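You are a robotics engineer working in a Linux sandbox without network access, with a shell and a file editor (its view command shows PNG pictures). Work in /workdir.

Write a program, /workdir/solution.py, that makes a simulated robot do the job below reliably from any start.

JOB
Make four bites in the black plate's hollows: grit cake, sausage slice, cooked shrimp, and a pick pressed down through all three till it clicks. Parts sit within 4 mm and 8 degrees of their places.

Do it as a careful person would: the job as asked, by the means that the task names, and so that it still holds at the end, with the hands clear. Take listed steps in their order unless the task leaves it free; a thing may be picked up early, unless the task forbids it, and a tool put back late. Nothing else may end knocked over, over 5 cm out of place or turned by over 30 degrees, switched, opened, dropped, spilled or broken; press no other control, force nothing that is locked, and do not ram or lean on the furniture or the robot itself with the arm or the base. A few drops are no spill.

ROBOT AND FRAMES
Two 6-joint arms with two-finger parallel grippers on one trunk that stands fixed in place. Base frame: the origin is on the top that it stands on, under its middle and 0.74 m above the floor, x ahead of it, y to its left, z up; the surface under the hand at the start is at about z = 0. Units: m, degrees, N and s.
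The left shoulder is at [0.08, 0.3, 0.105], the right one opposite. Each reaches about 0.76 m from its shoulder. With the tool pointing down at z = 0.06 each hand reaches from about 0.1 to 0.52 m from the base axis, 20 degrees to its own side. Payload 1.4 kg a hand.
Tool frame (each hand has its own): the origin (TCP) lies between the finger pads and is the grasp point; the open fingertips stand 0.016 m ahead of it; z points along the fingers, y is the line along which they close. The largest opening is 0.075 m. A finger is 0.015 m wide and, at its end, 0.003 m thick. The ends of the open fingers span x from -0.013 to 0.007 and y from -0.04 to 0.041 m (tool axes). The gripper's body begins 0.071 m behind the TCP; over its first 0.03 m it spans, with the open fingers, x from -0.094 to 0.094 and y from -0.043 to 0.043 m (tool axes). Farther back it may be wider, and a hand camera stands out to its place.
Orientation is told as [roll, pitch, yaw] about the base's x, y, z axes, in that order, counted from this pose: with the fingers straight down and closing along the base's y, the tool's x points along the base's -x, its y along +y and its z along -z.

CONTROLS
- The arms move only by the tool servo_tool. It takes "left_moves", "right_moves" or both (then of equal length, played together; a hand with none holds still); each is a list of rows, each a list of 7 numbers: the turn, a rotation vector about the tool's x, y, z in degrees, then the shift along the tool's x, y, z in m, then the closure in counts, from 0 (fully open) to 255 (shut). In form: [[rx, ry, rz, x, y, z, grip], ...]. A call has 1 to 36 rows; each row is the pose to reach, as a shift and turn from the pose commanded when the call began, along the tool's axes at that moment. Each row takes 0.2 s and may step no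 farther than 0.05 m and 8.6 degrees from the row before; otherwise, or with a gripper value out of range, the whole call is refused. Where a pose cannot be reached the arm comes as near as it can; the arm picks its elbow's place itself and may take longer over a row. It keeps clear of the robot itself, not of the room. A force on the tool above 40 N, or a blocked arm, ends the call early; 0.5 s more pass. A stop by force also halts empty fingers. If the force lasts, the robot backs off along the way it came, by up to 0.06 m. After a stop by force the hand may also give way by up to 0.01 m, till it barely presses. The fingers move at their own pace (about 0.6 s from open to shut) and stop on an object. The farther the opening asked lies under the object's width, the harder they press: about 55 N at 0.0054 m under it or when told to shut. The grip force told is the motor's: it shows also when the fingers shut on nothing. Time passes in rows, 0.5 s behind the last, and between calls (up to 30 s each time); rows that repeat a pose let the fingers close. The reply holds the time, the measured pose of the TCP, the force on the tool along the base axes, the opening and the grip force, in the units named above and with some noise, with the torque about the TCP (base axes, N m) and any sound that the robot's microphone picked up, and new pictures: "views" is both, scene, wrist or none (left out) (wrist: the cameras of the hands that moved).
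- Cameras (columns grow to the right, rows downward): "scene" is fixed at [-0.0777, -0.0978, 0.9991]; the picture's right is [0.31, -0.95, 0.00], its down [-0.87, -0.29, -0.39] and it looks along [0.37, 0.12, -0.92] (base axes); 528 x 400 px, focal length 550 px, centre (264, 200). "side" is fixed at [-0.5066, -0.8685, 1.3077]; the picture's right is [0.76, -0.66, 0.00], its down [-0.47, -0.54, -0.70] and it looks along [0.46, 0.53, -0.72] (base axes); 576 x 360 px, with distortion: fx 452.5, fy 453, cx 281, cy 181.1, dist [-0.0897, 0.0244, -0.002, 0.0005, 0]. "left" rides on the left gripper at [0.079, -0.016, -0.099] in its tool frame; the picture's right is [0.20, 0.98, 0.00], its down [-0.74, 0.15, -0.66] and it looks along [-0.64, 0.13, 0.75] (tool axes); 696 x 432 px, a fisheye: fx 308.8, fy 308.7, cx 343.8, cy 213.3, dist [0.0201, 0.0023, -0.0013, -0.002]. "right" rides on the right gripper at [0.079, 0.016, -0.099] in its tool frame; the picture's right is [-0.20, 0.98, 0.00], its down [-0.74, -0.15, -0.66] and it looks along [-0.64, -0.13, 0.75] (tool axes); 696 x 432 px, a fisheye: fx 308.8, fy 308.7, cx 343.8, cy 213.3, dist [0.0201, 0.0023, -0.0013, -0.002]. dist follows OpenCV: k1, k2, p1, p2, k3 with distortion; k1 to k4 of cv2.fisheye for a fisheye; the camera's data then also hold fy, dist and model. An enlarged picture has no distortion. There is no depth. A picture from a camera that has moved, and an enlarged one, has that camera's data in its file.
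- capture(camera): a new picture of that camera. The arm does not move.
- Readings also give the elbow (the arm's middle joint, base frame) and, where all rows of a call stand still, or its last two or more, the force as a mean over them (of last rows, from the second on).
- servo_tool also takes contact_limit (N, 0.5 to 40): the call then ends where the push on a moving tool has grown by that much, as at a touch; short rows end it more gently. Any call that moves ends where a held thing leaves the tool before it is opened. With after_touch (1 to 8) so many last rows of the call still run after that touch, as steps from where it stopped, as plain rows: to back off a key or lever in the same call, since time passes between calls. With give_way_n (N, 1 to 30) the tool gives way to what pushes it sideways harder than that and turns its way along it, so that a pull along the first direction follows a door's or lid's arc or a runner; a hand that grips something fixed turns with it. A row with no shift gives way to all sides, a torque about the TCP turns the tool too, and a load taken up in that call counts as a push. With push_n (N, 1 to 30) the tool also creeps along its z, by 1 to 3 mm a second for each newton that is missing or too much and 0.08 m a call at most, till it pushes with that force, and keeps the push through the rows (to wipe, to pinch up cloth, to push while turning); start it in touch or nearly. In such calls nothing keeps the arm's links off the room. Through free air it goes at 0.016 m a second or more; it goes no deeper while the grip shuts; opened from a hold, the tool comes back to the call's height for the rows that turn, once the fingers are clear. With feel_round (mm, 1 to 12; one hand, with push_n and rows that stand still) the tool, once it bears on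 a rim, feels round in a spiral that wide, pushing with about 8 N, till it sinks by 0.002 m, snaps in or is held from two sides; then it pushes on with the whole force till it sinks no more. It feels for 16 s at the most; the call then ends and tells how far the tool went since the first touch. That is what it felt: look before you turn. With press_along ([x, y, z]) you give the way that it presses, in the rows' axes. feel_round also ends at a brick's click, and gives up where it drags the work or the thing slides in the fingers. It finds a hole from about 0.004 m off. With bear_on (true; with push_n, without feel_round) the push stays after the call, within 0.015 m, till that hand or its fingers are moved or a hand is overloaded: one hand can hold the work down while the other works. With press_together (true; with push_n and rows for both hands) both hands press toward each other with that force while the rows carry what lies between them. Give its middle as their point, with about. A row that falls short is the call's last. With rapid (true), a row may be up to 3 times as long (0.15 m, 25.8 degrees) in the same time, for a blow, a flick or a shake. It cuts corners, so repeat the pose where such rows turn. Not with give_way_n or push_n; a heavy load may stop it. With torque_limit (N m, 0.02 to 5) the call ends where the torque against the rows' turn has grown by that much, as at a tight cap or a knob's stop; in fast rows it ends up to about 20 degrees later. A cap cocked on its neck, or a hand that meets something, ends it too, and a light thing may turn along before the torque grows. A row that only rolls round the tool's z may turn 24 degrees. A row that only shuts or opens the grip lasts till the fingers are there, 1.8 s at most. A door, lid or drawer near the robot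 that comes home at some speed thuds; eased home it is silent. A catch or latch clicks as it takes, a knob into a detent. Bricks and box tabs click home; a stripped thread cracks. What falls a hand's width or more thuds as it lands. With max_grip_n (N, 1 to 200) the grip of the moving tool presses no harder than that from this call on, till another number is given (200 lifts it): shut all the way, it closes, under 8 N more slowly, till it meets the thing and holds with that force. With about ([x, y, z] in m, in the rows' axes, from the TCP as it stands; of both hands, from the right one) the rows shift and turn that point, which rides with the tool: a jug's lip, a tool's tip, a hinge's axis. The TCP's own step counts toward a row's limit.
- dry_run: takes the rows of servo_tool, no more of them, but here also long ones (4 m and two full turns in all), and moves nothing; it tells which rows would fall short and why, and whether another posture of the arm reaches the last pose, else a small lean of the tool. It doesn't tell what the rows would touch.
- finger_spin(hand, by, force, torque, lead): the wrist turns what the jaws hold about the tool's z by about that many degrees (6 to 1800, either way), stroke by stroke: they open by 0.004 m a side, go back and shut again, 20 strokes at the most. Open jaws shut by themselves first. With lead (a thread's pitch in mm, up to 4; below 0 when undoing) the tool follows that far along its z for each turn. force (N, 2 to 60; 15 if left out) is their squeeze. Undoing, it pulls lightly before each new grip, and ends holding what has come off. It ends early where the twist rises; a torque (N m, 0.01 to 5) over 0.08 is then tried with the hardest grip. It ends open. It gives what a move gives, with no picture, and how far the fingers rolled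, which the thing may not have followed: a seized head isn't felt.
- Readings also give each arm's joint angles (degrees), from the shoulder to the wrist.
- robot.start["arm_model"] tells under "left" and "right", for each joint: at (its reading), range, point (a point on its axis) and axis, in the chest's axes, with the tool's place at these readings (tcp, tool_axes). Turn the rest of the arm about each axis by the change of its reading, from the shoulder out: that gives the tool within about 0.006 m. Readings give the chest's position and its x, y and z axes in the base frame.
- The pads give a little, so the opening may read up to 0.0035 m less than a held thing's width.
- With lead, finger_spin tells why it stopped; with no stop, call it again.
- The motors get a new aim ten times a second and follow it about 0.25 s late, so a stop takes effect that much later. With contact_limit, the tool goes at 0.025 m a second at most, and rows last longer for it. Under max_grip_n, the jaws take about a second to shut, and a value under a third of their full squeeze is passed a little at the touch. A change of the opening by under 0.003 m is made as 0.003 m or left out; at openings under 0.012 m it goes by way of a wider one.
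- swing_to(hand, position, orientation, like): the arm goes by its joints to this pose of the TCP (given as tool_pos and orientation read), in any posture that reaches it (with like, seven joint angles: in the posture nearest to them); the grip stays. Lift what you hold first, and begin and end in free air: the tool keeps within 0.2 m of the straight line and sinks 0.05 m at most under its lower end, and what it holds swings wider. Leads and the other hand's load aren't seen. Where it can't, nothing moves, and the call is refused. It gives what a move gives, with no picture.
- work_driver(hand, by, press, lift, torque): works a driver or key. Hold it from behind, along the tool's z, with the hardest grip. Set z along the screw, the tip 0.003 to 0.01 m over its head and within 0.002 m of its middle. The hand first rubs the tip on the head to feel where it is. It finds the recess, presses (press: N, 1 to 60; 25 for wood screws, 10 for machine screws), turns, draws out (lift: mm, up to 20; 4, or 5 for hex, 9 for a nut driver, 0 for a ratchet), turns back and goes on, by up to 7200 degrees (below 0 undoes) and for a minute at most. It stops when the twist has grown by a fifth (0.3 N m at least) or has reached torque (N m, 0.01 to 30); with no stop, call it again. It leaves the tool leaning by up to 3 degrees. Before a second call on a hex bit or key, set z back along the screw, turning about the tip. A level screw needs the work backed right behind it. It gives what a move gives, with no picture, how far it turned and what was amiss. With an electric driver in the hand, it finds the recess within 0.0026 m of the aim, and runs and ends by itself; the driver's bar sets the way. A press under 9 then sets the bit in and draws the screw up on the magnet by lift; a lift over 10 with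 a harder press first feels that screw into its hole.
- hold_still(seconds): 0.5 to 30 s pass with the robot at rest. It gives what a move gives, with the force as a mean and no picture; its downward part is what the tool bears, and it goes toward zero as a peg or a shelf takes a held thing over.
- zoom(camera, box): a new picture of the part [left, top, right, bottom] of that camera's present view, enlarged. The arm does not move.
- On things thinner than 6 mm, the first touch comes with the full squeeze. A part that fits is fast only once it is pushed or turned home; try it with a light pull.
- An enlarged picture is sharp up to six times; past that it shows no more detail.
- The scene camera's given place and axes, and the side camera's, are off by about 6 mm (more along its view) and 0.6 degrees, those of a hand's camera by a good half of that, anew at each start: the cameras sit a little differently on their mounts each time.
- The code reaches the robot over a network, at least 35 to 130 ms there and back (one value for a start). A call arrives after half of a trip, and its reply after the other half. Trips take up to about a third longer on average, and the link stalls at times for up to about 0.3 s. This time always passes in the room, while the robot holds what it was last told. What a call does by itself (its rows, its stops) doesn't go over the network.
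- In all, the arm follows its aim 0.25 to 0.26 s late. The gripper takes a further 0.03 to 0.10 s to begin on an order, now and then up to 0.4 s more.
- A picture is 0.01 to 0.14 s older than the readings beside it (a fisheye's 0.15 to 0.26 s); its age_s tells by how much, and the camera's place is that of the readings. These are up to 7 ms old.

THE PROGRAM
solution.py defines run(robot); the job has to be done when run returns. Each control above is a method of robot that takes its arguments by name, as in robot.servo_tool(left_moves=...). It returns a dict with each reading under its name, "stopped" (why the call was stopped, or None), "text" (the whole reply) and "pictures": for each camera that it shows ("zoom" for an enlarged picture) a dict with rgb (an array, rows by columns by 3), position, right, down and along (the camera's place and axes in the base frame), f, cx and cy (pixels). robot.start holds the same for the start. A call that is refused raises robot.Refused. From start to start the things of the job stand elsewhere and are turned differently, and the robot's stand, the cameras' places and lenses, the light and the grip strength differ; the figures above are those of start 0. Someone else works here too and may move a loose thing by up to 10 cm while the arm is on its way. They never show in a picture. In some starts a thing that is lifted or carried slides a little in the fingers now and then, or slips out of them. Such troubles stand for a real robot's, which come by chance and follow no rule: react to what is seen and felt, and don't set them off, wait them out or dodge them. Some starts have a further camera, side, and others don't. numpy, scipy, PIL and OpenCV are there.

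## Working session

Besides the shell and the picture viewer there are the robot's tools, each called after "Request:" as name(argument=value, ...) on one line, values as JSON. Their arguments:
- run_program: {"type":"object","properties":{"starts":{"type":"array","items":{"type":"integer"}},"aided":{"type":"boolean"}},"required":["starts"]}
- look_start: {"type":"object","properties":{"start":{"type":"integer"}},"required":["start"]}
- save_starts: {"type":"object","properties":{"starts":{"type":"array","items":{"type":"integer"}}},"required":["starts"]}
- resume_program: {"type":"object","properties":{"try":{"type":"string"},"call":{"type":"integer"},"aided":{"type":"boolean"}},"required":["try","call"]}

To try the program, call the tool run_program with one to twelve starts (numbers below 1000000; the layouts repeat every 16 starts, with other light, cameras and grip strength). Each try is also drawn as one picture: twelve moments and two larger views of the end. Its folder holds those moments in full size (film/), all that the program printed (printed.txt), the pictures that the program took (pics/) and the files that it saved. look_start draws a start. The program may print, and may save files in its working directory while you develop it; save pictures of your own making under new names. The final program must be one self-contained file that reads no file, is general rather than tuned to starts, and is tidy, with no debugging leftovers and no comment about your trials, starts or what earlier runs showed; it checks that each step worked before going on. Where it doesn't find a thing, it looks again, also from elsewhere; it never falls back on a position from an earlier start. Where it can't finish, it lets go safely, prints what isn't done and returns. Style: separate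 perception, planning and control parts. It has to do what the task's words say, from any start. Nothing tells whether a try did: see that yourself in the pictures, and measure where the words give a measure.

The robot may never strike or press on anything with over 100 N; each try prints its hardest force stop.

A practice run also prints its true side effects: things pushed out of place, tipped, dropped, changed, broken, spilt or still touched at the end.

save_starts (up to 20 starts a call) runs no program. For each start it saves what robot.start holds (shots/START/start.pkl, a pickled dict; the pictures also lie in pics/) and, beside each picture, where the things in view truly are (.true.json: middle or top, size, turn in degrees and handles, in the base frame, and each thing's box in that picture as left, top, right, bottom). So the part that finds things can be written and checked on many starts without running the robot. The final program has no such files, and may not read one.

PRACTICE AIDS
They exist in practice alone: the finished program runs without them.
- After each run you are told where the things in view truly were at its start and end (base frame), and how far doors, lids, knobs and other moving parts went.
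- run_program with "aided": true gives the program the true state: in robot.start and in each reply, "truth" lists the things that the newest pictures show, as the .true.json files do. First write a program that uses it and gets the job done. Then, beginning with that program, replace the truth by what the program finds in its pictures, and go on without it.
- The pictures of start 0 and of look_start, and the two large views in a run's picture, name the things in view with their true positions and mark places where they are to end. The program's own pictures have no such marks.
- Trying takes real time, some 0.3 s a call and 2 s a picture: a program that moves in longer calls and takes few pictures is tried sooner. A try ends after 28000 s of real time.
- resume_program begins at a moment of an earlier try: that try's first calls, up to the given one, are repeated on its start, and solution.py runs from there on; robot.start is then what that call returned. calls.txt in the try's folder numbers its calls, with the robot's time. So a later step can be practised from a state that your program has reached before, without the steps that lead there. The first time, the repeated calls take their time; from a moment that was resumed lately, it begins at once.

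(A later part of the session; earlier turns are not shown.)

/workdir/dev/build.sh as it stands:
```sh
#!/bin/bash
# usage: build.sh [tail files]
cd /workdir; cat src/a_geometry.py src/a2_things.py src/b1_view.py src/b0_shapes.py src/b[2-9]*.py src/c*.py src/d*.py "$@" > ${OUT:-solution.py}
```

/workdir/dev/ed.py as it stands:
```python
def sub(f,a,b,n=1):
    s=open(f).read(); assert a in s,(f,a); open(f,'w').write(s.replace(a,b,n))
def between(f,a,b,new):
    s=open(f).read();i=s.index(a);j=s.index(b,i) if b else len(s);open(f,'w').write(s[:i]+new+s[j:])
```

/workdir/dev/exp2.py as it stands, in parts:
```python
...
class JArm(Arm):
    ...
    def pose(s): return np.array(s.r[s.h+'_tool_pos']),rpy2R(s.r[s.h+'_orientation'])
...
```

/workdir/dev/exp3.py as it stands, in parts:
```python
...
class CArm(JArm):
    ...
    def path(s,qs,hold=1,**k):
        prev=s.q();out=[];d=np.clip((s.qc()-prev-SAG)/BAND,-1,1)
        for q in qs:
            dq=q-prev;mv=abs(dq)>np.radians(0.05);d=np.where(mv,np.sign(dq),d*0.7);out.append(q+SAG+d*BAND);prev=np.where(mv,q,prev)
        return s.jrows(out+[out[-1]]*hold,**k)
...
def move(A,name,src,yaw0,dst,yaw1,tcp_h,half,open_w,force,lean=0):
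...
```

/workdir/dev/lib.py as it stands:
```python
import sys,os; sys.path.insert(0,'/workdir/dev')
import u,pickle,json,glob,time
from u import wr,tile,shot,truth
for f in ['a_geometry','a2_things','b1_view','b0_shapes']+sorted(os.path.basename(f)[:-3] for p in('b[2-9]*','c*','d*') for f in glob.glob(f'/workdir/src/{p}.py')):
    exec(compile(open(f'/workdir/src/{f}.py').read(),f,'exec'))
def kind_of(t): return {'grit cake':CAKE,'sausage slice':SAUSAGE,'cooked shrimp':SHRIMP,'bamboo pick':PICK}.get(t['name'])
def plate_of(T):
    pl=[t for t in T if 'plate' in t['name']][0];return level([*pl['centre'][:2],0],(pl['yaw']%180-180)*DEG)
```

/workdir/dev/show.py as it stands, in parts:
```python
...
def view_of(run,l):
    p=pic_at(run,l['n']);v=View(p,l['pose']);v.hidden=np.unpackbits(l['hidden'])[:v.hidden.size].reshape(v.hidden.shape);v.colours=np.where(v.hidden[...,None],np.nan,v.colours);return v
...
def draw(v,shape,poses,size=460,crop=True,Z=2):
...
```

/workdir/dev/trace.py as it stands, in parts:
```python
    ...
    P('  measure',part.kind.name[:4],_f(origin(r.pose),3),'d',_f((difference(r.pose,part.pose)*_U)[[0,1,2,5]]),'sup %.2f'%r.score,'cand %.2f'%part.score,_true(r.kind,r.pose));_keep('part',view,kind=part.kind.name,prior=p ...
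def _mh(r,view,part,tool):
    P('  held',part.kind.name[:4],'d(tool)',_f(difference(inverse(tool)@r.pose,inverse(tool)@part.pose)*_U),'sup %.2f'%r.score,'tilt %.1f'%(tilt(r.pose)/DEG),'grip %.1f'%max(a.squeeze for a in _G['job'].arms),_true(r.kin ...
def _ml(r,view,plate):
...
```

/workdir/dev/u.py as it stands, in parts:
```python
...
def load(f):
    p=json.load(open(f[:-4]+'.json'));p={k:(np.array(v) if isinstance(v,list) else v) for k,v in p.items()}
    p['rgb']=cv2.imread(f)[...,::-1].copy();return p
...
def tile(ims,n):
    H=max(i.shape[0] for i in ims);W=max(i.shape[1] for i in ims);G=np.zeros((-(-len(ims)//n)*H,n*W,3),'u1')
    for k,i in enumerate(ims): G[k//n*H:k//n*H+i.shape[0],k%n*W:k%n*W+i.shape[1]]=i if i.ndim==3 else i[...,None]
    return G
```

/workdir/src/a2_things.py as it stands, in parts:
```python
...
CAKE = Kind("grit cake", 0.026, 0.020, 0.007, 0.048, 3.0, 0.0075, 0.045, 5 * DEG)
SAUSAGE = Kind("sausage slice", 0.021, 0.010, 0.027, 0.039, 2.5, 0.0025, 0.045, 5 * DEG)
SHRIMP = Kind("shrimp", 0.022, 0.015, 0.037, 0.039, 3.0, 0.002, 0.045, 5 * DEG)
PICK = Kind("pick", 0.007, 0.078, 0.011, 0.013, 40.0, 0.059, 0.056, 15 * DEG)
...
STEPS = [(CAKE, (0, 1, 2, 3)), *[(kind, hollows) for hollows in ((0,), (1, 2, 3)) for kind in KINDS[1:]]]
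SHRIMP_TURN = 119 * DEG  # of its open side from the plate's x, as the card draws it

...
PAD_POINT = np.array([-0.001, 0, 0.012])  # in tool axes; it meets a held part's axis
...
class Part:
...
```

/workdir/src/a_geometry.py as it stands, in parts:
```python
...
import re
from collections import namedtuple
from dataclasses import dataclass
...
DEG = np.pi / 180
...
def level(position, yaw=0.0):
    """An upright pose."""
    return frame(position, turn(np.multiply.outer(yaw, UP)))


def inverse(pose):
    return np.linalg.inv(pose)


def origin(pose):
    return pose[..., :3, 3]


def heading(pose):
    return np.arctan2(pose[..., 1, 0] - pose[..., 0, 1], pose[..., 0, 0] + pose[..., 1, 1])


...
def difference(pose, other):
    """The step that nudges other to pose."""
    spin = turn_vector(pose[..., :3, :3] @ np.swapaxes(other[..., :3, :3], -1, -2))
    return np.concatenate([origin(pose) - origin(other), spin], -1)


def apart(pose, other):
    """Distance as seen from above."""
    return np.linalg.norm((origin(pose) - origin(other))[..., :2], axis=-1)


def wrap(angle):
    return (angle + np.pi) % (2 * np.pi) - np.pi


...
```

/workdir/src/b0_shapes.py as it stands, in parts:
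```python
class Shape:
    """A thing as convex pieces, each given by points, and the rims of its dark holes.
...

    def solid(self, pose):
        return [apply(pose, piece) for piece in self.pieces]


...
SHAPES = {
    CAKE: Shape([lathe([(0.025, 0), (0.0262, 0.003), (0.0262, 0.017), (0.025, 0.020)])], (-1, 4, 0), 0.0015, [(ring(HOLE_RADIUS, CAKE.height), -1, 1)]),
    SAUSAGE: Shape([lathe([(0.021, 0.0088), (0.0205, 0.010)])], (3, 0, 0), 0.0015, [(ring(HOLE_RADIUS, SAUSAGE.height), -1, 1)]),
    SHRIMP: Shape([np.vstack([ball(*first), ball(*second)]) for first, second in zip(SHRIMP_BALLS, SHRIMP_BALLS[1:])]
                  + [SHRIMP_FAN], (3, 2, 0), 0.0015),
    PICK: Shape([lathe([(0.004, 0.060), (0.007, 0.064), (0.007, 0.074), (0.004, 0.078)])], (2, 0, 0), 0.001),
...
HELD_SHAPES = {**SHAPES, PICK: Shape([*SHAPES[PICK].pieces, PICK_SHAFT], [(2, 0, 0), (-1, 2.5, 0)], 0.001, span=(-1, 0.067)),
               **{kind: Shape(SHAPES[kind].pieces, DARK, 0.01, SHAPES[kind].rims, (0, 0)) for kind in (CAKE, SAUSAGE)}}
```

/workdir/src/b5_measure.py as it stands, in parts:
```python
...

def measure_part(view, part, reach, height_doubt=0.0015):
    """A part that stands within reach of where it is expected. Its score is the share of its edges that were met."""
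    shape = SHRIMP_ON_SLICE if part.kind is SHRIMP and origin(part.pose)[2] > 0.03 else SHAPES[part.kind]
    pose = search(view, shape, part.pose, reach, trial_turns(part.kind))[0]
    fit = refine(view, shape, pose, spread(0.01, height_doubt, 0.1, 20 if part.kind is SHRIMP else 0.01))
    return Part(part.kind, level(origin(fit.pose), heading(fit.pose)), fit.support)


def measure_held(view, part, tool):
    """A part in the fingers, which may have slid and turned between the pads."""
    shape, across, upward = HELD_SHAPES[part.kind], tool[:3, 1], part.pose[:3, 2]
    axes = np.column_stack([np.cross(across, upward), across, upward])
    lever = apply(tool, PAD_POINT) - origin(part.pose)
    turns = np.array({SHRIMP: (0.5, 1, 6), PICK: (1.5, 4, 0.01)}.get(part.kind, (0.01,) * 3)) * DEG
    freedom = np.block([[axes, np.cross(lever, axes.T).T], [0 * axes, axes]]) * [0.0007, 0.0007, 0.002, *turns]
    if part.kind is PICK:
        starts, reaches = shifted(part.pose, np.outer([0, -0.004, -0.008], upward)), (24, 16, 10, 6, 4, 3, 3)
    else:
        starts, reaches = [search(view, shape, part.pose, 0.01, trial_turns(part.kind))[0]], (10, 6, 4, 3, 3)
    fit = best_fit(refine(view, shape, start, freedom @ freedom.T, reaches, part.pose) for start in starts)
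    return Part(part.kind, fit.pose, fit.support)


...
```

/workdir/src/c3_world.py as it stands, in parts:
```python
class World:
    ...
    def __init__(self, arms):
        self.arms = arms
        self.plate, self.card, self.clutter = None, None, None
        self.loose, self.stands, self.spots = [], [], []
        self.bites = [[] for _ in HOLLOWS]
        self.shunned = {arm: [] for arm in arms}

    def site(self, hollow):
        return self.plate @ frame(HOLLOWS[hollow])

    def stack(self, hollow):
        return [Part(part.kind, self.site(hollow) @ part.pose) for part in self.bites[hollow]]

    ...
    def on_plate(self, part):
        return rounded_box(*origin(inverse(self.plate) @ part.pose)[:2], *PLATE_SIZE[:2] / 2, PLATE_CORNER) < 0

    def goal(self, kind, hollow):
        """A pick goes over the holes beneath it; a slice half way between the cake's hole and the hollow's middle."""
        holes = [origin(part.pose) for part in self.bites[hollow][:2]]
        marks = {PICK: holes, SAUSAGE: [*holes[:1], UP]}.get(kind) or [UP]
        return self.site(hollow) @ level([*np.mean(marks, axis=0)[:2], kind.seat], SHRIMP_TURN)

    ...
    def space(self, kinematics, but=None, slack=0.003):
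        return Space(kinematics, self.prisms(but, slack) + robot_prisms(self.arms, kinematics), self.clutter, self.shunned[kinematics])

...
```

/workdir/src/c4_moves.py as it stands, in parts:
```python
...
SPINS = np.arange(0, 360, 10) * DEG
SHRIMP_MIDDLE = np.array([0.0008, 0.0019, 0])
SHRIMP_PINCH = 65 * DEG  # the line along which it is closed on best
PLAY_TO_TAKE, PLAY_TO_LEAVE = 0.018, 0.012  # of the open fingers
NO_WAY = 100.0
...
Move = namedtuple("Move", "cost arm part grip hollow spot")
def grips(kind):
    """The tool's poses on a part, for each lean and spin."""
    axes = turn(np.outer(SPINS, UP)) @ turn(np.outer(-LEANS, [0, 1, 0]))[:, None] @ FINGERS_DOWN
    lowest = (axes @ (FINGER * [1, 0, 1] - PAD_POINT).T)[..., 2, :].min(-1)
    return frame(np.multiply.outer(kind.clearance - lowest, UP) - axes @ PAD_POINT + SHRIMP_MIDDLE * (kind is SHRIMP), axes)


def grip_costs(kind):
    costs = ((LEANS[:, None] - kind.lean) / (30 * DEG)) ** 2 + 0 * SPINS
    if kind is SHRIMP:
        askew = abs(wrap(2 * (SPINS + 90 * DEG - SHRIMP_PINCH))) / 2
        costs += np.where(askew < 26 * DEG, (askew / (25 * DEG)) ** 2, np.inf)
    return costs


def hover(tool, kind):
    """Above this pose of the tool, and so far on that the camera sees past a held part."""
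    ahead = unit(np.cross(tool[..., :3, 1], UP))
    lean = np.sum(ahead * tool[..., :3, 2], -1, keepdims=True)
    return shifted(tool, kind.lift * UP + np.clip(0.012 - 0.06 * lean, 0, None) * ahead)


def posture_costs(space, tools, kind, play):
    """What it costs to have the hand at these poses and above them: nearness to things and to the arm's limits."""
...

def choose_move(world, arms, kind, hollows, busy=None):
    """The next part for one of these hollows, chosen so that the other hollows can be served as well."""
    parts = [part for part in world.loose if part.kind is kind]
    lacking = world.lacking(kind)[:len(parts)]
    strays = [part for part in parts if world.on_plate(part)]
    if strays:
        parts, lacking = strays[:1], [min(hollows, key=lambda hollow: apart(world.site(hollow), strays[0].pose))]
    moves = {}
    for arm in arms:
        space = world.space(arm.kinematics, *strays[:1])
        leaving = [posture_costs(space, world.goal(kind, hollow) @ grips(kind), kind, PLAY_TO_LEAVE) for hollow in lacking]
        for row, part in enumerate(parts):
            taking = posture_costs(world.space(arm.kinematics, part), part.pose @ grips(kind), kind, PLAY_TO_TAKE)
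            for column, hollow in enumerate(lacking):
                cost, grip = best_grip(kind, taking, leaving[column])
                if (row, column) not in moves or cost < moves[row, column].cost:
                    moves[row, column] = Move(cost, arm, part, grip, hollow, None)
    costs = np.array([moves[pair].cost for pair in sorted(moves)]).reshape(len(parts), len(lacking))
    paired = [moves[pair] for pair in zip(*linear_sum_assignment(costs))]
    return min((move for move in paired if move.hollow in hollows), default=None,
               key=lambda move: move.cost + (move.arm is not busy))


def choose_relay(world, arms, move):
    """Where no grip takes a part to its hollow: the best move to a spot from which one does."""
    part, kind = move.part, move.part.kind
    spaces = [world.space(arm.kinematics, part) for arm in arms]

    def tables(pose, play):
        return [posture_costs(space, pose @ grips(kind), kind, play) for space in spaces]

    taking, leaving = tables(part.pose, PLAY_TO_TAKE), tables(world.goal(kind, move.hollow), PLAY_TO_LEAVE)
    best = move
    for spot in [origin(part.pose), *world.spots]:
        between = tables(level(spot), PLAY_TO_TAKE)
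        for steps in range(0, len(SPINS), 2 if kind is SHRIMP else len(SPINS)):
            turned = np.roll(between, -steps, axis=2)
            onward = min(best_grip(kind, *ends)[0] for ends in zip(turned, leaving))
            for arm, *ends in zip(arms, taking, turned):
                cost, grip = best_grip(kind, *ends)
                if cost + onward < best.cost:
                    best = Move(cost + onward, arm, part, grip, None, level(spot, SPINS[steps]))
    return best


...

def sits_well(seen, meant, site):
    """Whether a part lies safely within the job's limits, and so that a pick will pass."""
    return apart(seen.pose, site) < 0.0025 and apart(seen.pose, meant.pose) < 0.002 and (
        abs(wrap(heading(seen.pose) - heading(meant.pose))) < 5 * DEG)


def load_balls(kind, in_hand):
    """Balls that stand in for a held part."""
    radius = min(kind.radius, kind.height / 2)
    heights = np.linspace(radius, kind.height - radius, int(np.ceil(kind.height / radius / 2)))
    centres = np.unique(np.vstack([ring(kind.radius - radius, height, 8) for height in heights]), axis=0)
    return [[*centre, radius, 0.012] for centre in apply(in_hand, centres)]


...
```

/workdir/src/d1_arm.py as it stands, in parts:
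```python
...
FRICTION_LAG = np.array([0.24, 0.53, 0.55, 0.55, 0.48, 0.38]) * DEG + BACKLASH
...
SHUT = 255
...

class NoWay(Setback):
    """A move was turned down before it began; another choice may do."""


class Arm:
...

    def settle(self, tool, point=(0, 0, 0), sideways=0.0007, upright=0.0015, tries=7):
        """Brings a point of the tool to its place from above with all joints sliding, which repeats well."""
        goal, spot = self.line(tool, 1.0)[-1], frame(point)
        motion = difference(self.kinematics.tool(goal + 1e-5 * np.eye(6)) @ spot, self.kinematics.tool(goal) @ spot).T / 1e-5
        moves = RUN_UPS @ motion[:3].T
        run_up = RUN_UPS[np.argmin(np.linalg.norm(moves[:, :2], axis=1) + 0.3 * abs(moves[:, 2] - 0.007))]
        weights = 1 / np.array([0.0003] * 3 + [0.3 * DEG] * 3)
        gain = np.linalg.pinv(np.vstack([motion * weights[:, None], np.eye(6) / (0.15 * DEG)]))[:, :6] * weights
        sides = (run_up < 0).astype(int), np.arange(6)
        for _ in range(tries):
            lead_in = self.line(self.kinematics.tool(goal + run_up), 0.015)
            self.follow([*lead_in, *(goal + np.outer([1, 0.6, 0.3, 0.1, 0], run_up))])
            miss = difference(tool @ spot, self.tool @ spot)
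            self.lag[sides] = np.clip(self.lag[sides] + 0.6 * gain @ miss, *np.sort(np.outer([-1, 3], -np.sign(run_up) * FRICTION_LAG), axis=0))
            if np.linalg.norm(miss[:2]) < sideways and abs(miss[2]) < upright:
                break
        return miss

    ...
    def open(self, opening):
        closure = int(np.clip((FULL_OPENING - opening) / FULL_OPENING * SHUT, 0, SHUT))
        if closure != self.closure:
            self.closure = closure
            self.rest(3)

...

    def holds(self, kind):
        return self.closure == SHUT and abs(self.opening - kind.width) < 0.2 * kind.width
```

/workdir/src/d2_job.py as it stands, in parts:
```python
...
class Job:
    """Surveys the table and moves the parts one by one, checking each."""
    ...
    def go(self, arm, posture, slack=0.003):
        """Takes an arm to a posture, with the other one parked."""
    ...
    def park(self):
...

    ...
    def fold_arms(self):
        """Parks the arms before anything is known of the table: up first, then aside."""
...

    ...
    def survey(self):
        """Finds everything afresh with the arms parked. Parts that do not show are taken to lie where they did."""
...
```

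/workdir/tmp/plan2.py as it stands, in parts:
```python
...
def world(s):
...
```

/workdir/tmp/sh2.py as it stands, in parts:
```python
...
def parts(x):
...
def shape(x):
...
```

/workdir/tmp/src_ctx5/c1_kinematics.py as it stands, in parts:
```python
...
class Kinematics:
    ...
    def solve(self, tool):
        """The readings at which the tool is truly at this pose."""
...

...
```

```bash
cd /workdir; cat > tmp/squash.py <<'EOF'
import sys; sys.path.insert(0,"/workdir/dev")
from show import *
np.set_printoptions(suppress=True,linewidth=220,precision=1)
ims=[]
base=SHAPES[SHRIMP]
for run in ['029_start1','030_start2','030_start6','030_start3']:
    run='/workdir/runs/'+run;L=pickle.load(open(run+'/log.pkl','rb'));last=-99
    for l in L:
        if l['tag']=='held' and l['kind']=='shrimp':
            first=l['n']-last>4;last=l['n']
            if not first: continue
            v=view_of(run,l);out=[];best=None
            a=l['prior'][:3,:3].T@l['tool'][:3,1];c=SHRIMP_MIDDLE
            for s in (1,.97,.94,.91,.88):
                M=np.eye(3)+(s-1)*np.outer(a,a)
                HELD_SHAPES[SHRIMP]=sh=Shape([(p-c)@M+c for p in base.pieces],(3,2,0),0.0015)
                r=measure_held(v,Part(SHRIMP,l['prior']),l['tool'])
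                d=difference(inverse(l['tool'])@r.pose,inverse(l['tool'])@l['prior'])[:3]*1e3
                out.append('%.2f %s'%(r.score,d))
                if best is None or r.score>best[0]: best=r.score,sh,r.pose
            print(run[-6:],l['n'],' | '.join(out))
            if len(ims)<6: ims.append(draw(v,best[1],[l['prior'],best[2]]))
wr('/workdir/tmp/a.png',tile(ims,3))
EOF
python tmp/squash.py
```

```text
start1 349 0.69 [-0.5 -1.5  1.5] | 0.65 [-0.4 -1.3  1.2] | 0.72 [-0.1 -1.1  0.8] | 0.72 [ 0.2 -0.8  0.3] | 0.68 [ 0.6 -0.5 -0.5]
start1 380 0.67 [-0.9  1.1  0.3] | 0.67 [-0.7  0.9 -0. ] | 0.68 [-0.2  0.6 -0.6] | 0.68 [ 0.   0.3 -0.7] | 0.59 [ 0.3  0.1 -1.1]
start1 506 0.71 [-0.6  0.8  0.5] | 0.72 [-0.3  0.8  0.3] | 0.77 [-0.2  0.5  0.4] | 0.67 [-0.1  0.2  0.2] | 0.60 [ 0.2 -0.1 -0.3]
start1 529 0.72 [-0.9  0.   1.9] | 0.72 [-0.1  0.   0.8] | 0.64 [ 0.4 -0.1  0. ] | 0.58 [ 0.8 -0.1 -0.7] | 0.36 [ 0.2  0.2 -0.1]
start1 555 0.78 [-0.5  0.2  0.4] | 0.78 [-0.   0.2 -0.2] | 0.71 [ 0.1  0.  -0.4] | 0.56 [ 0.5  0.  -1. ] | 0.48 [ 0.8  0.2 -1.5]
start1 581 0.73 [-1.1  0.5  1. ] | 0.76 [-0.7  0.3  0.8] | 0.76 [-0.3  0.   0.3] | 0.69 [ 0.2 -0.2 -0.4] | 0.57 [ 0.4 -0.3 -0.8]
start2 281 0.78 [-1.2  1.2  1.8] | 0.79 [-0.5  1.1  0.7] | 0.82 [ 0.3  0.7 -0.3] | 0.71 [ 0.6  0.4 -0.8] | 0.62 [ 0.7  0.1 -0.6]
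start2 441 0.67 [-0.6  0.9  0.5] | 0.70 [-0.2  0.6  0. ] | 0.66 [ 0.1  0.2 -0.2] | 0.62 [ 0.5  0.1 -0.9] | 0.48 [ 0.6  0.3 -1.1]
start2 472 0.47 [-2.2 -0.  -8.2] | 0.47 [-2.2  0.2 -8.2] | 0.39 [-2.1  0.3 -7.7] | 0.42 [-1.9  1.1 -6.9] | 0.39 [-1.6  1.2 -6.5]
start2 502 0.46 [ 0.1  3.2 -0.5] | 0.60 [ 0.3  3.  -0.9] | 0.58 [ 0.4  2.7 -0.9] | 0.71 [-0.   2.1 -0.5] | 0.42 [2.8 2.2 3.5]
start2 554 0.79 [-1.   0.4  2.7] | 0.76 [-0.3  0.1  1.5] | 0.78 [ 0.5 -0.   0.3] | 0.68 [ 1.2 -0.1 -0.5] | 0.59 [ 1.4 -0.1 -0.7]
start2 756 0.61 [-1.   0.   2.5] | 0.71 [-0.2 -0.1  1.1] | 0.71 [ 0.7 -0.2 -0.2] | 0.63 [ 1.2 -0.3 -1. ] | 0.49 [ 1.7 -0.5 -1.8]
start6 231 0.77 [-1.1  0.5  1.8] | 0.77 [-0.3  0.2  0.6] | 0.73 [ 0.2 -0.1  0.2] | 0.70 [ 0.5 -0.4 -0.3] | 0.60 [ 0.6 -0.7 -0.4]
start6 274 0.68 [-0.2 -0.3  1.8] | 0.71 [ 0.1 -0.1  1.2] | 0.69 [0.4 0.  0.5] | 0.56 [0.6 0.3 0.1] | 0.58 [0.2 0.8 0.4]
start6 307 0.65 [-0.3  0.8  0.4] | 0.71 [0.1 0.7 0.1] | 0.70 [0.1 0.4 0.2] | 0.66 [ 0.1 -0.1  0.3] | 0.58 [ 0.2 -0.2  0.2]
start6 506 0.70 [-0.8 -0.3  0.9] | 0.70 [-0.1 -0.4 -0.2] | 0.68 [ 0.3 -0.3 -0.8] | 0.56 [ 0.2  0.  -0.9] | 0.47 [ 0.4 -0.3 -1.3]
start6 528 0.65 [-0.8  0.6  1.1] | 0.71 [-0.4  0.4  0.8] | 0.67 [ 0.2  0.1 -0.1] | 0.62 [ 0.7 -0.1 -0.7] | 0.53 [ 0.8 -0.2 -1. ]
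start6 582 0.61 [-0.7 -0.7  3.5] | 0.60 [-0.4 -0.4  3.7] | 0.72 [-0.4 -0.1  2.9] | 0.73 [ 0.2 -0.3  1.9] | 0.76 [ 0.8 -0.3  0.9]
start3 291 0.62 [-0.4  0.6 -0.3] | 0.68 [-0.3  0.5  0. ] | 0.64 [-0.2  0.1  0.1] | 0.60 [ 0.1 -0.1 -0.4] | 0.55 [ 0.5 -0.2 -1. ]
start3 311 0.73 [-0.9 -0.5  2.8] | 0.75 [-0.5 -0.4  2.1] | 0.79 [ 0.2 -0.6  1.2] | 0.61 [ 0.4 -0.2  0.9] | 0.60 [ 0.5 -0.1  0.3]
```

View /workdir/tmp/a.png

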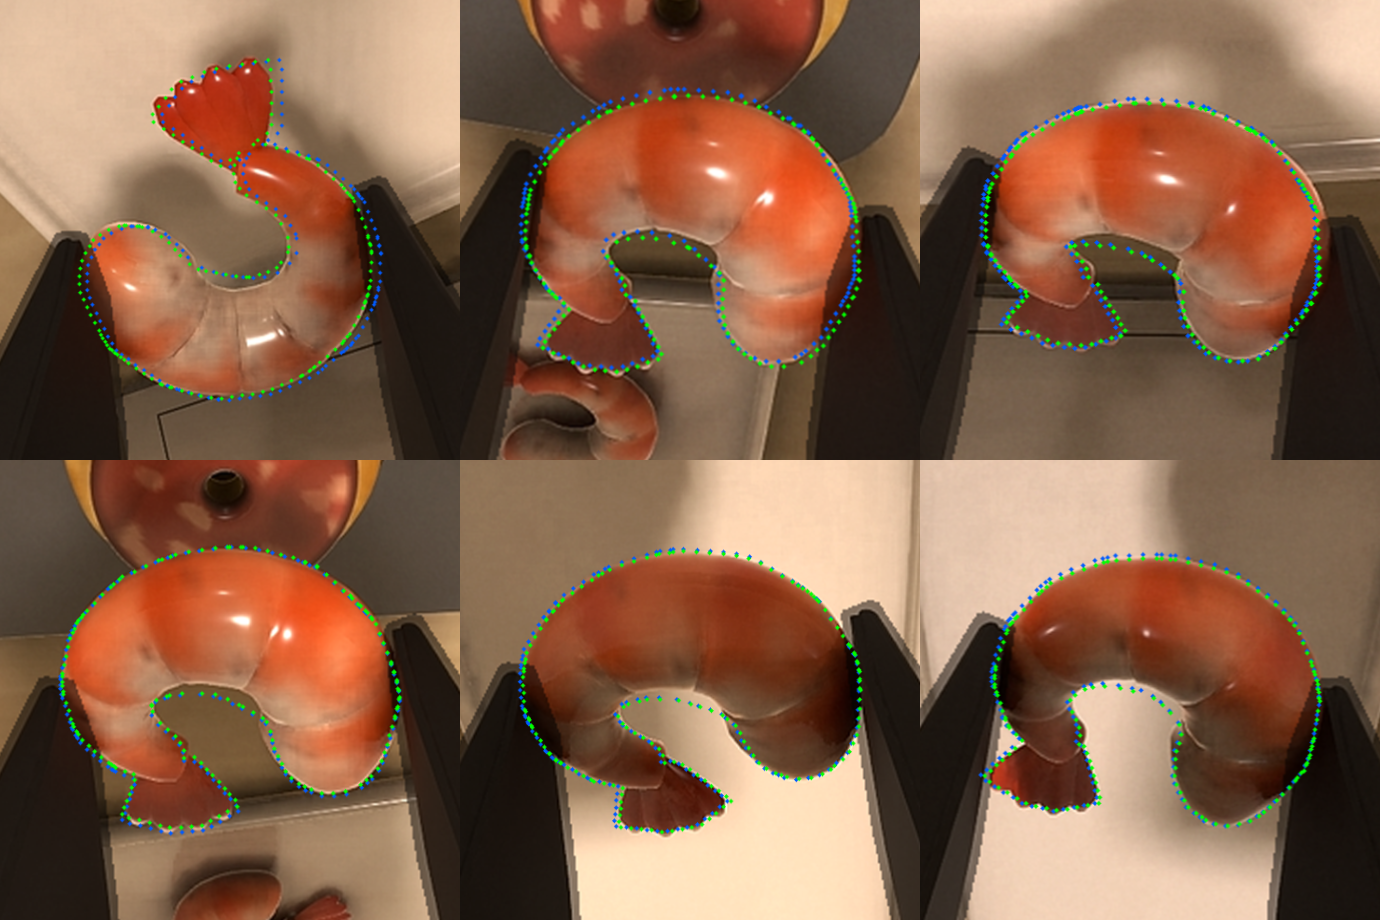

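```bash
cd /workdir; cat > tmp/st.py <<'EOF'

def run(robot):
    np.set_printoptions(suppress=True,linewidth=200,precision=1)
    job=Job(robot); job.fold_arms(); job.survey(); rng=np.random.default_rng(1); out=open('st.txt','w')
    for arm in job.arms:
        K=arm.kinematics; sp=job.world.space(K); k=0
        while k<14:
            p=[rng.uniform(0.1,0.5),rng.uniform(-0.45,0.45),0.06]
            G=(level(p)@grips(SAUSAGE));c=grip_costs(SAUSAGE)+posture_costs(sp,G,SAUSAGE,0.03)+rng.uniform(0,0.5,G.shape[:2])
            if c.min()>1.5: continue
            k+=1;tool=G[np.unravel_index(c.argmin(),c.shape)]
            job.go(arm,K.solve(hover(tool,SAUSAGE)))
            M=[]
            for i in range(5):
                M.append(arm.settle(tool,PAD_POINT,tries=1)[:3]*1e3)
            out.write('%s %s %s lag %s\n'%(arm.name[0],np.int32(arm.angles/DEG),' '.join('[%4.1f %4.1f %4.1f]'%tuple(m) for m in M),np.round(arm.lag/FRICTION_LAG,1).tolist() if k==14 else ''));out.flush()
    job.park()
EOF
dev/build.sh tmp/st.py
```

```text
(no output)
```

Request:
run_program(starts=[7,1])

```text
start 7: the program ran to its end; ended at 431 s after 221 calls; force stops 0; side effects: none; picture: runs/031_start7/film.png
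truly, at the start (base frame, m): long stoneware plate middle [0.322, 0.063, 0.006], turned -89.0 degrees; grit cake middle [0.151, -0.035, 0.01], turned -152.0 degrees; sausage slice middle [0.528, 0.365, 0.005], turned 17.0 degrees; cooked shrimp middle [0.481, 0.205, 0.011], turned -81.0 degrees; grit cake middle [0.306, 0.277, 0.01], turned 116.0 degrees; sausage slice middle [0.196, 0.311, 0.005], turned 53.0 degrees; cooked shrimp middle [0.48, 0.127, 0.011], turned 9.0 degrees; grit cake middle [0.341, 0.39, 0.01], turned -118.0 degrees; sausage slice middle [0.42, -0.279, 0.005], turned -79.0 degrees; cooked shrimp middle [0.479, 0.05, 0.011], turned 124.0 degrees; grit cake middle [0.19, 0.057, 0.01], turned 135.0 degrees; sausage slice middle [0.233, -0.092, 0.005], turned -77.0 degrees; cooked shrimp middle [0.476, -0.028, 0.011], turned -161.0 degrees; bamboo pick middle [0.36, -0.173, 0.044], turned -104.0 degrees; bamboo pick middle [0.405, -0.185, 0.044], turned -104.0 degrees; bamboo pick middle [0.449, -0.196, 0.044], turned -104.0 degrees
truly, at the end (base frame, m): long stoneware plate middle [0.322, 0.063, 0.006], turned -89.0 degrees; grit cake middle [0.151, -0.035, 0.01], turned -152.0 degrees; sausage slice middle [0.528, 0.365, 0.005], turned 17.0 degrees; cooked shrimp middle [0.481, 0.205, 0.011], turned -81.0 degrees; grit cake middle [0.306, 0.277, 0.01], turned 116.0 degrees; sausage slice middle [0.196, 0.311, 0.005], turned 53.0 degrees; cooked shrimp middle [0.48, 0.127, 0.011], turned 9.0 degrees; grit cake middle [0.341, 0.39, 0.01], turned -118.0 degrees; sausage slice middle [0.42, -0.279, 0.005], turned -79.0 degrees; cooked shrimp middle [0.479, 0.05, 0.011], turned 124.0 degrees; grit cake middle [0.19, 0.057, 0.01], turned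 135.0 degrees; sausage slice middle [0.233, -0.092, 0.005], turned -77.0 degrees; cooked shrimp middle [0.476, -0.028, 0.011], turned -161.0 degrees; bamboo pick middle [0.36, -0.173, 0.044], turned -104.0 degrees; bamboo pick middle [0.405, -0.185, 0.044], turned -104.0 degrees; bamboo pick middle [0.449, -0.196, 0.044], turned -104.0 degrees

start 1: the program ran to its end; ended at 415 s after 227 calls; force stops 0; side effects: none; picture: runs/031_start1/film.png
truly, at the start (base frame, m): long stoneware plate middle [0.271, -0.075, 0.006], turned -92.0 degrees; grit cake middle [0.065, 0.146, 0.01], turned -45.0 degrees; sausage slice middle [0.392, 0.276, 0.005], turned -129.0 degrees; cooked shrimp middle [0.406, 0.034, 0.011], turned -75.0 degrees; grit cake middle [0.284, 0.254, 0.01], turned 34.0 degrees; sausage slice middle [0.477, 0.253, 0.005], turned -11.0 degrees; cooked shrimp middle [0.415, -0.044, 0.011], turned 15.0 degrees; grit cake middle [0.405, 0.159, 0.01], turned 113.0 degrees; sausage slice middle [0.13, -0.066, 0.005], turned -106.0 degrees; cooked shrimp middle [0.421, -0.12, 0.011], turned 130.0 degrees; grit cake middle [0.137, 0.037, 0.01], turned -50.0 degrees; sausage slice middle [0.137, -0.161, 0.005], turned -157.0 degrees; cooked shrimp middle [0.428, -0.198, 0.011], turned -155.0 degrees; bamboo pick middle [0.245, -0.339, 0.044], turned -98.0 degrees; bamboo pick middle [0.291, -0.345, 0.044], turned -98.0 degrees; bamboo pick middle [0.337, -0.352, 0.044], turned -98.0 degrees
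truly, at the end (base frame, m): long stoneware plate middle [0.271, -0.075, 0.006], turned -92.0 degrees; grit cake middle [0.065, 0.146, 0.01], turned -45.0 degrees; sausage slice middle [0.392, 0.276, 0.005], turned -129.0 degrees; cooked shrimp middle [0.406, 0.034, 0.011], turned -75.0 degrees; grit cake middle [0.284, 0.254, 0.01], turned 34.0 degrees; sausage slice middle [0.477, 0.253, 0.005], turned -11.0 degrees; cooked shrimp middle [0.415, -0.044, 0.011], turned 15.0 degrees; grit cake middle [0.405, 0.159, 0.01], turned 113.0 degrees; sausage slice middle [0.13, -0.066, 0.005], turned -106.0 degrees; cooked shrimp middle [0.421, -0.12, 0.011], turned 130.0 degrees; grit cake middle [0.137, 0.037, 0.01], turned -50.0 degrees; sausage slice middle [0.137, -0.161, 0.005], turned -157.0 degrees; cooked shrimp middle [0.428, -0.198, 0.011], turned -155.0 degrees; bamboo pick middle [0.245, -0.339, 0.044], turned -98.0 degrees; bamboo pick middle [0.291, -0.345, 0.044], turned -98.0 degrees; bamboo pick middle [0.337, -0.352, 0.044], turned -98.0 degrees
```

```bash
cd /workdir; cat runs/031_start*/st.txt
```

```text
r [14 26 67 78  0 -3] [ 0.9 -0.6  1.1] [ 0.1  0.9  0.4] [-0.4 -0.3  1.2] [-0.6  0.9 -0.9] [ 0.8  0.4 -0.2] lag 
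r [-25   3  96  72   0   4] [ 1.6 -0.5 -0.1] [-1.3  0.2 -0.2] [-0.3  0.1 -0.5] [-0.0  0.6 -0.4] [ 0.3 -0.8 -0.5] lag 
r [-10  11  87  74  -2 -19] [ 0.0 -0.6  0.8] [-0.2  0.5 -0.6] [ 0.5 -0.3  0.9] [-0.5 -0.7 -0.5] [ 0.5  0.2 -1.3] lag 
r [ -3  22  72  70  -6 -25] [-0.2 -1.4  0.3] [-1.0  0.8  0.4] [ 0.5 -0.5  0.2] [ 0.1  0.1 -0.1] [-0.1  0.8 -0.6] lag 
r [-40 -18 115  77  -5 -39] [ 0.4 -0.5 -0.2] [ 0.5 -0.6 -0.7] [-0.3  0.7 -0.2] [-0.9 -0.1 -0.3] [ 0.3 -0.2  0.9] lag 
r [11 17 79 76  2 18] [ 0.3 -0.1  0.2] [ 0.4 -0.5  1.5] [-0.6  1.6 -0.4] [-0.4 -0.3  0.9] [-0.3 -0.1 -0.7] lag 
r [ 12   4  95  73  -2 -22] [ 0.3  0.8  0.5] [ 0.6 -0.0 -0.3] [-0.6 -0.3  0.2] [-0.0 -0.3  0.9] [ 0.6  0.4  0.5] lag 
r [-23  21  74  77  -2 -16] [ 0.0  0.1 -0.2] [-1.5 -0.6 -2.4] [ 1.4 -0.8  0.7] [ 0.4 -0.4  0.1] [-0.1 -0.2 -0.1] lag 
r [74 26 68 62 21 41] [-0.0 -0.3 -2.7] [-0.4 -0.2 -1.3] [-0.8 -0.1  2.3] [ 0.5 -0.9 -2.2] [ 0.2  0.4  1.1] lag 
r [27  7 92 73  0 -7] [ 1.3  1.4  1.0] [ 0.2  1.4  0.4] [-1.0 -1.1 -0.5] [ 0.1 -0.4  0.4] [ 0.3 -0.5  0.8] lag 
r [51  1 98 72  0 -1] [ 0.1 -0.2  0.2] [ 0.0  0.2 -0.3] [ 0.6  0.1  0.2] [-0.5  0.2  0.6] [-1.3  0.0 -0.4] lag 
r [64 28 63 81  4 35] [ 0.2 -0.4 -0.5] [-0.4 -0.9 -1.6] [-0.1 -0.3 -0.5] [-0.2 -1.2  0.5] [-0.0 -0.3  0.2] lag 
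r [-1 24 70 77  0  1] [ 1.5  1.0  0.8] [ 0.6  0.4  0.7] [-0.4 -0.5  2.0] [ 0.5 -0.3  2.3] [-0.4  0.8  0.8] lag 
r [37 38 48 70  5 11] [-0.5 -0.9 -1.7] [ 0.7  0.0  0.3] [ 0.8  1.2  1.8] [ 0.4  0.9 -0.1] [-1.3 -0.9 -3.2] lag [[-0.9, -1.0, -1.2, -1.0, -1.2, -1.0], [1.1, 0.7, 0.8, 1.1, 1.1, 1.0]]
l [-46 -29 121  82  -5 -42] [ 0.9 -0.9  1.1] [ 0.3  0.3  0.5] [ 0.3 -0.6  0.3] [-0.2  0.6 -0.3] [-0.8 -0.3  0.9] lag 
l [-24  31  60  74  -4 -15] [ 0.5 -0.2  1.9] [-0.1  1.2 -0.6] [-0.1 -0.8  1.5] [ 0.2 -0.5  1.4] [ 0.9 -0.3 -0.5] lag 
l [-45  36  52  72 -13 -31] [ 2.1  0.1 -3.3] [-0.9  1.3 -3.3] [-0.2 -0.1 -1.9] [-0.7  0.3 -1.8] [ 0.3 -1.2 -0.4] lag 
l [-31  16  81  75  -2 -17] [ 0.4 -0.6  0.9] [ 0.8 -0.3  0.2] [ 0.3  0.5  0.9] [ 0.3 -0.5  1.0] [-0.3 -1.2  0.9] lag 
l [-50  30  60  73  -3  -9] [-0.3 -1.1 -1.1] [-0.9  0.4 -1.1] [-0.2  0.3  0.1] [ 0.1  0.5  1.2] [-0.0  0.9  0.5] lag 
l [-65  -7 107  73  -2 -13] [ 0.1 -0.1 -0.4] [ 1.2  0.2 -0.2] [ 0.2 -0.9  0.3] [-0.3 -0.7 -0.1] [ 0.8 -0.4  0.0] lag 
l [-37 -11 110  74  -2 -11] [-0.6  0.7 -1.7] [-0.5  0.1  0.3] [-0.5 -0.4 -1.7] [ 0.7 -0.9  0.7] [-0.3  0.2 -0.0] lag 
l [ 25 -25 120  79   3  24] [-0.0 -1.2 -1.4] [ 1.1 -0.3  0.4] [-0.6 -0.1  0.4] [-0.1  0.3  1.1] [ 0.2  0.6  0.1] lag 
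l [-61  28  64  72   4  20] [ 0.5  0.8  0.3] [-0.4  0.6 -0.7] [ 0.5  0.4  0.9] [ 0.3 -0.4  0.7] [-0.4  0.5 -0.5] lag 
l [-33  20  75  68  -2  -6] [-0.1  1.3 -1.0] [-0.2  0.4 -0.2] [ 0.2  0.3  0.4] [-1.3 -0.5 -0.9] [-0.1  0.7 -0.8] lag 
l [17  3 97 74  4 42] [ 0.4 -0.9  1.0] [ 0.0  0.9  0.3] [ 0.5  0.6  0.2] [-0.0  0.2 -0.6] [ 0.2 -0.5  0.6] lag 
l [-49 -33 123  83   2  28] [ 0.4 -0.1 -2.1] [-1.0  0.2 -0.4] [-0.2 -0.5 -0.5] [ 0.1 -0.0 -0.3] [ 0.6 -0.1 -0.2] lag 
l [ 12 -16 114  75   2  17] [ 0.4  0.5  2.1] [ 0.2 -0.2 -0.5] [ 0.1 -0.7  0.8] [-0.3  0.2 -0.2] [-0.6 -0.0 -0.7] lag 
l [-40  39  49  62  -9 -16] [ 1.4 -0.7 -1.3] [ 1.1  0.1 -1.5] [ 0.1  0.3 -2.6] [-1.3 -0.3 -1.4] [ 0.8 -0.3  0.7] lag [[-1.2, -0.5, -0.9, -1.3, -1.3, -1.0], [1.1, 1.7, 0.9, 0.4, 1.4, 1.0]]
r [13 19 77 72 11 45] [ 0.8 -0.4 -1.7] [-0.2  0.1  0.0] [ 0.8 -0.1  0.9] [-0.2  0.3 -0.3] [ 1.0  1.1  0.4] lag 
r [-25   3  96  72   0   5] [ 0.3 -0.1  0.4] [ 0.2  0.1  0.2] [ 0.1  0.6  0.3] [-0.4 -0.3  0.0] [-0.4  0.1 -0.3] lag 
r [-10  11  87  74  -2 -19] [-0.1  0.1 -1.2] [-0.1  0.1  0.2] [ 0.3 -0.3  1.0] [ 0.0  0.0  0.4] [ 0.7 -0.5 -0.2] lag 
r [ -3  22  72  70  -6 -25] [ 0.4  0.2  0.0] [-0.4 -0.6 -0.9] [-0.9  0.7  0.3] [-0.5 -0.4 -1.3] [-0.2  0.3  1.3] lag 
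r [-40 -18 115  77  -4 -39] [-0.0 -0.3 -0.6] [ 0.2 -0.1 -0.3] [ 0.0  0.0  0.2] [ 0.2  0.3 -0.0] [-0.6 -0.3 -0.8] lag 
r [11 17 80 75  2 19] [ 0.8  0.2  0.6] [-0.3 -0.3  0.5] [-0.7 -0.5  0.1] [ 0.3  0.3  0.3] [-0.2  0.1 -0.1] lag 
r [ 12   4  95  73  -2 -22] [ 0.4  0.2 -0.0] [-0.1 -0.4 -0.9] [ 0.2  0.6  0.4] [-0.7 -0.7  0.6] [-0.1  0.6 -0.6] lag 
r [-23  21  74  77  -2 -16] [ 0.2 -0.1  2.7] [-0.3  0.5 -0.4] [-0.2 -0.2 -0.1] [ 0.1 -0.5  1.2] [-0.2  0.3 -0.6] lag 
r [74 26 68 62 21 41] [ 0.5 -0.4 -1.8] [-0.1  0.7 -1.3] [-0.3  1.1 -0.3] [-0.1 -0.1 -0.1] [ 0.2  0.2 -0.6] lag 
r [27  7 92 73  0 -7] [-0.1  0.5  0.1] [ 0.1  0.0  1.0] [-0.5 -0.1  0.3] [-0.2  0.0  0.5] [ 0.0  0.2 -0.4] lag 
r [51  1 98 72  0 -1] [-0.7 -0.0 -0.2] [-0.0  0.6  0.6] [-0.0  0.2  0.1] [ 0.2 -0.4 -0.4] [ 0.6 -0.2  0.2] lag 
r [64 28 64 81  4 35] [ 0.7  0.4  1.0] [ 0.4 -0.0  0.2] [-0.0 -0.0 -0.8] [-0.3  0.0  1.1] [-0.3  1.5  2.5] lag 
r [-1 24 70 77  0  1] [-0.6 -0.1 -0.3] [-0.8 -0.5 -1.5] [ 0.1 -0.1  0.9] [-0.3 -0.1 -0.9] [-0.0  0.1  0.5] lag 
r [37 38 49 70  5 11] [ 0.4  0.4  2.2] [-0.6  0.3 -0.7] [ 0.3  0.3  0.5] [-0.9  0.0  0.1] [ 0.8  0.1  1.3] lag [[-1.1, -0.8, -1.3, -0.7, -1.2, -1.1], [1.3, 0.4, 0.6, 0.9, 1.1, 1.0]]
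l [-35 -29 121  81   3  35] [ 0.2 -0.4 -0.7] [-0.3 -1.0  0.1] [ 0.7  0.0 -0.4] [-0.1 -0.1  0.0] [ 0.2  0.1  0.9] lag 
l [-23  31  59  73  -4 -15] [ 0.3 -0.2  3.3] [-1.0 -0.1  1.7] [ 0.0  0.5  0.0] [ 0.8 -0.2 -0.5] [-1.1 -0.0 -1.8] lag 
l [-46  36  52  72 -12 -31] [ 0.6  0.2 -3.7] [ 0.2  0.6 -2.0] [ 0.3  0.2 -0.0] [-0.7 -0.0 -0.0] [ 0.5  0.0  0.6] lag 
l [-31  16  81  75  -2 -17] [ 0.7  0.1  0.4] [-0.1 -0.6 -0.1] [-0.2  0.1  0.1] [-0.5  0.5  0.9] [-0.2  0.3 -1.2] lag 
l [-50  30  60  73  -3  -9] [-0.1 -0.1  1.7] [-0.1  0.2 -0.0] [ 0.2 -0.9 -0.0] [ 0.1  0.2  0.8] [-0.3  0.2  0.9] lag 
l [-65  -7 107  73  -2 -14] [-0.7 -0.1 -0.6] [ 0.0  0.7 -0.7] [ 0.2 -0.6  0.5] [-0.5  0.2 -0.8] [-0.2 -0.9  0.2] lag 
l [-37 -11 110  74  -1 -11] [ 0.5  0.6  0.4] [ 0.0  0.7  0.3] [-0.4  0.4  0.3] [ 0.0  0.4 -1.0] [ 0.0 -0.6  0.2] lag 
l [ 16 -26 120  81  -4 -45] [ 0.8  1.0 -0.6] [-0.5  0.6 -1.1] [ 0.1  0.1  0.4] [ 0.2  0.4  0.5] [-0.1 -0.4 -0.1] lag 
l [-61  28  64  72   4  20] [-1.4  0.2 -1.0] [-0.9  0.7 -1.3] [ 0.3 -1.1  1.7] [ 0.2  0.1  0.6] [-0.3  0.2  1.2] lag 
l [-33  20  75  68  -2  -6] [ 0.2 -0.0 -1.0] [ 0.6  0.1 -0.5] [-0.4  0.6  0.9] [-0.3 -0.3 -1.7] [ 0.0 -0.0  0.7] lag 
l [17  3 96 74  4 42] [ 0.5  0.6  0.4] [ 0.6  0.6  0.9] [ 0.3  0.3  0.9] [ 0.9 -0.3  0.2] [-0.2 -0.6 -0.7] lag 
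l [-49 -33 123  83   2  29] [-1.1  0.7 -0.5] [ 0.7  0.1  0.4] [-0.2  0.4 -0.6] [-0.4  0.3 -0.4] [ 0.3 -0.0 -0.4] lag 
l [ 12 -16 114  75   2  17] [ 1.3  0.6  1.4] [ 0.3  0.3  0.7] [ 0.4  0.5  0.8] [-0.2  0.2 -0.8] [-0.3  0.6 -0.2] lag 
l [-40  39  49  63  -9 -16] [-0.3 -0.7 -1.6] [-0.5 -0.3 -0.9] [-1.1  0.1 -0.7] [ 0.3  0.0 -1.3] [-0.0 -0.1 -1.3] lag [[-0.9, -0.9, -0.5, -1.2, -1.2, -1.2], [1.1, 1.2, 0.8, 0.7, 1.6, 1.0]]
```

```bash
cd /workdir; cp -r src tmp/src_ctx7a; python - <<'EOF'
import sys; sys.path.insert(0,"/workdir/dev")
from ed import *
# held shrimp squash
sub('src/b0_shapes.py','''    def solid(self, pose):''','''    def squashed(self, direction, share):
        """The same, only that share as wide in one direction."""
        shape = copy.copy(self)
        shape.pieces = [piece - (1 - share) * np.outer((piece - SHRIMP_MIDDLE) @ direction, direction) for piece in self.pieces]
        return shape

    def solid(self, pose):''')
sub('src/c4_moves.py','SHRIMP_MIDDLE = np.array([0.0008, 0.0019, 0])\n','')
sub('src/a2_things.py','SHRIMP_TURN = 119','SHRIMP_MIDDLE, SHRIMP_WIDTH = np.array([0.0008, 0.0019, 0]), 0.041  # between fingers that just touch it\nSHRIMP_TURN = 119')
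sub('src/a2_things.py','0.037, 0.039, 3.0, 0.002','0.037, 0.039, 2.5, 0.002')
sub('src/b5_measure.py','def measure_held(view, part, tool):','def measure_held(view, part, tool, opening):')
sub('src/b5_measure.py','''    axes = np.column_stack([np.cross(across, upward)''','''    if part.kind is SHRIMP:
        shape = shape.squashed(across @ part.pose[:3, :3], np.clip(opening / SHRIMP_WIDTH, 0.8, 1))
    axes = np.column_stack([np.cross(across, upward)''')
sub('src/b5_measure.py','height_doubt=0.0015','height_doubt=0.001')
sub('dev/trace.py','def _mh(r,view,part,tool):','def _mh(r,view,part,tool,opening):')
sub('dev/trace.py',"prior=part.pose,tool=tool,","prior=part.pose,tool=tool,opening=opening,")
# arm
sub('src/d1_arm.py','''            self.lag[sides] = np.clip(self.lag[sides] + 0.6 * gain @ miss, *np.sort(np.outer([-1, 3], -np.sign(run_up) * FRICTION_LAG), axis=0))
''','''            if miss[2] < -blocked:
                break
            self.lag[sides] = np.clip(self.lag[sides] + 0.5 * gain @ miss, *np.sort(np.outer([0, 2.2], -np.sign(run_up) * FRICTION_LAG), axis=0))
''')
sub('src/d1_arm.py','''upright=0.0015, tries=7):
        """Brings a point of the tool to its place from above with all joints sliding, which repeats well."""''','''upright=0.0015, tries=7, blocked=0.005):
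        """Brings a point of the tool to its place from above with all joints sliding, which repeats well.

        Returns the miss. It does not try again where the tool stays higher than blocked.
        """''')
sub('src/d1_arm.py','''    def holds(self, kind):
        return self.closure == SHUT and abs(self.opening - kind.width) < 0.2 * kind.width''','''    def holds(self, kind):
        return self.closure == SHUT and abs(self.opening - kind.width) < 0.13 * kind.width

    @property
    def empty(self):
        return self.closure != SHUT or self.opening < 0.002''')
sub('src/d1_arm.py','''class NoWay(Setback):
    """A move was turned down before it began; another choice may do."""''','''class NoWay(Setback):
    """A move could not be made, but nothing has been upset; another choice may do."""''')
# world
sub('src/c3_world.py','''    def goal(self, kind, hollow):''','''    def strays(self):
        """The loose parts on the plate, topmost first."""
        return sorted(filter(self.on_plate, self.loose), key=lambda part: -origin(part.pose)[2])

    def move_plate(self, pose):
        for part in self.strays():
            part.pose = pose @ inverse(self.plate) @ part.pose
        self.plate = pose

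    def file(self, part, hollow):
        """A loose part that lies in its place becomes the top of that bite."""
        self.loose.remove(part)
        self.bites[hollow].append(Part(part.kind, inverse(self.site(hollow)) @ part.pose))

    def unfile(self, hollow):
        """The top of a bite becomes a loose part."""
        self.loose.append(self.stack(hollow)[-1])
        self.bites[hollow].pop()
        return self.loose[-1]

    def sits_well(self, part, hollow):
        """Whether a part lies safely within the job's limits, and so that a pick will pass. The margin shrinks with each retake."""
        goal, more = self.goal(part.kind, hollow), min(self.retakes[part.kind, hollow], 3)
        if part.kind in (CAKE, PICK):
            return apart(part.pose, goal) < (0.0027 if part.kind is CAKE else 0.005) + 0.0004 * more
        return apart(part.pose, self.site(hollow)) < 0.0027 + 0.0003 * more and apart(part.pose, goal) < 0.002 + 0.0005 * more and (
            part.kind is SAUSAGE or abs(wrap(heading(part.pose) - heading(goal))) < (5 + 0.7 * more) * DEG)

    def goal(self, kind, hollow):''')
sub('src/c3_world.py','''        self.shunned = {arm: [] for arm in arms}''','''        self.shunned = {arm: [] for arm in arms}
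        self.retakes = Counter()''')
sub('src/a_geometry.py','import namedtuple','import Counter, namedtuple')
between('src/c4_moves.py','def sits_well(','def load_balls','')
between('src/c4_moves.py','def choose_move(','    moves = {}','''def choose_move(world, arms, parts, lacking, hollows, busy):
    """The next of these parts for one of these hollows, chosen so that all the lacking ones can be served."""
    kind, strays = parts[0].kind, [part for part in parts if world.on_plate(part)]
''')
between('src/c4_moves.py','def choose_relay(','    spaces = [','''def choose_relay(world, arms, part, hollow):
    """The best move to a free spot from which the part can go on to its hollow."""
    kind, best = part.kind, Move(NO_WAY, None, part, None, None, None)
''')
sub('src/c4_moves.py','''world.goal(kind, move.hollow), PLAY_TO_LEAVE)
    best = move
    for spot in [origin(part.pose), *world.spots]:''','''world.goal(kind, hollow), PLAY_TO_LEAVE)
    for spot in world.spots + ([] if world.on_plate(part) else [origin(part.pose)]):''')
EOF
grep -n "def tables" -B6 -A22 src/c4_moves.py | head -50
```

```text
73-
74-def choose_relay(world, arms, part, hollow):
75-    """The best move to a free spot from which the part can go on to its hollow."""
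76-    kind, best = part.kind, Move(NO_WAY, None, part, None, None, None)
77-    spaces = [world.space(arm.kinematics, part) for arm in arms]
78-
79:    def tables(pose, play):
80-        return [posture_costs(space, pose @ grips(kind), kind, play) for space in spaces]
81-
82-    taking, leaving = tables(part.pose, PLAY_TO_TAKE), tables(world.goal(kind, hollow), PLAY_TO_LEAVE)
83-    for spot in world.spots + ([] if world.on_plate(part) else [origin(part.pose)]):
84-        between = tables(level(spot), PLAY_TO_TAKE)
85-        for steps in range(0, len(SPINS), 2 if kind is SHRIMP else len(SPINS)):
86-            turned = np.roll(between, -steps, axis=2)
87-            onward = min(best_grip(kind, *ends)[0] for ends in zip(turned, leaving))
88-            for arm, *ends in zip(arms, taking, turned):
89-                cost, grip = best_grip(kind, *ends)
90-                if cost + onward < best.cost:
91-                    best = Move(cost + onward, arm, part, grip, None, level(spot, SPINS[steps]))
92-    return best
93-
94-
95-def choose_release(space, kind, goal, in_hand):
96-    """The goal, spun to suit the arm if the part is round; None if the arm cannot leave it there."""
97-    goals = goal @ level([0, 0, 0], SPINS[:1] if kind is SHRIMP else SPINS)
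98-    costs = posture_costs(space, goals @ inverse(in_hand), kind, PLAY_TO_LEAVE)
99-    return goals[costs.argmin()] if np.isfinite(costs.min()) else None
100-
101-
```

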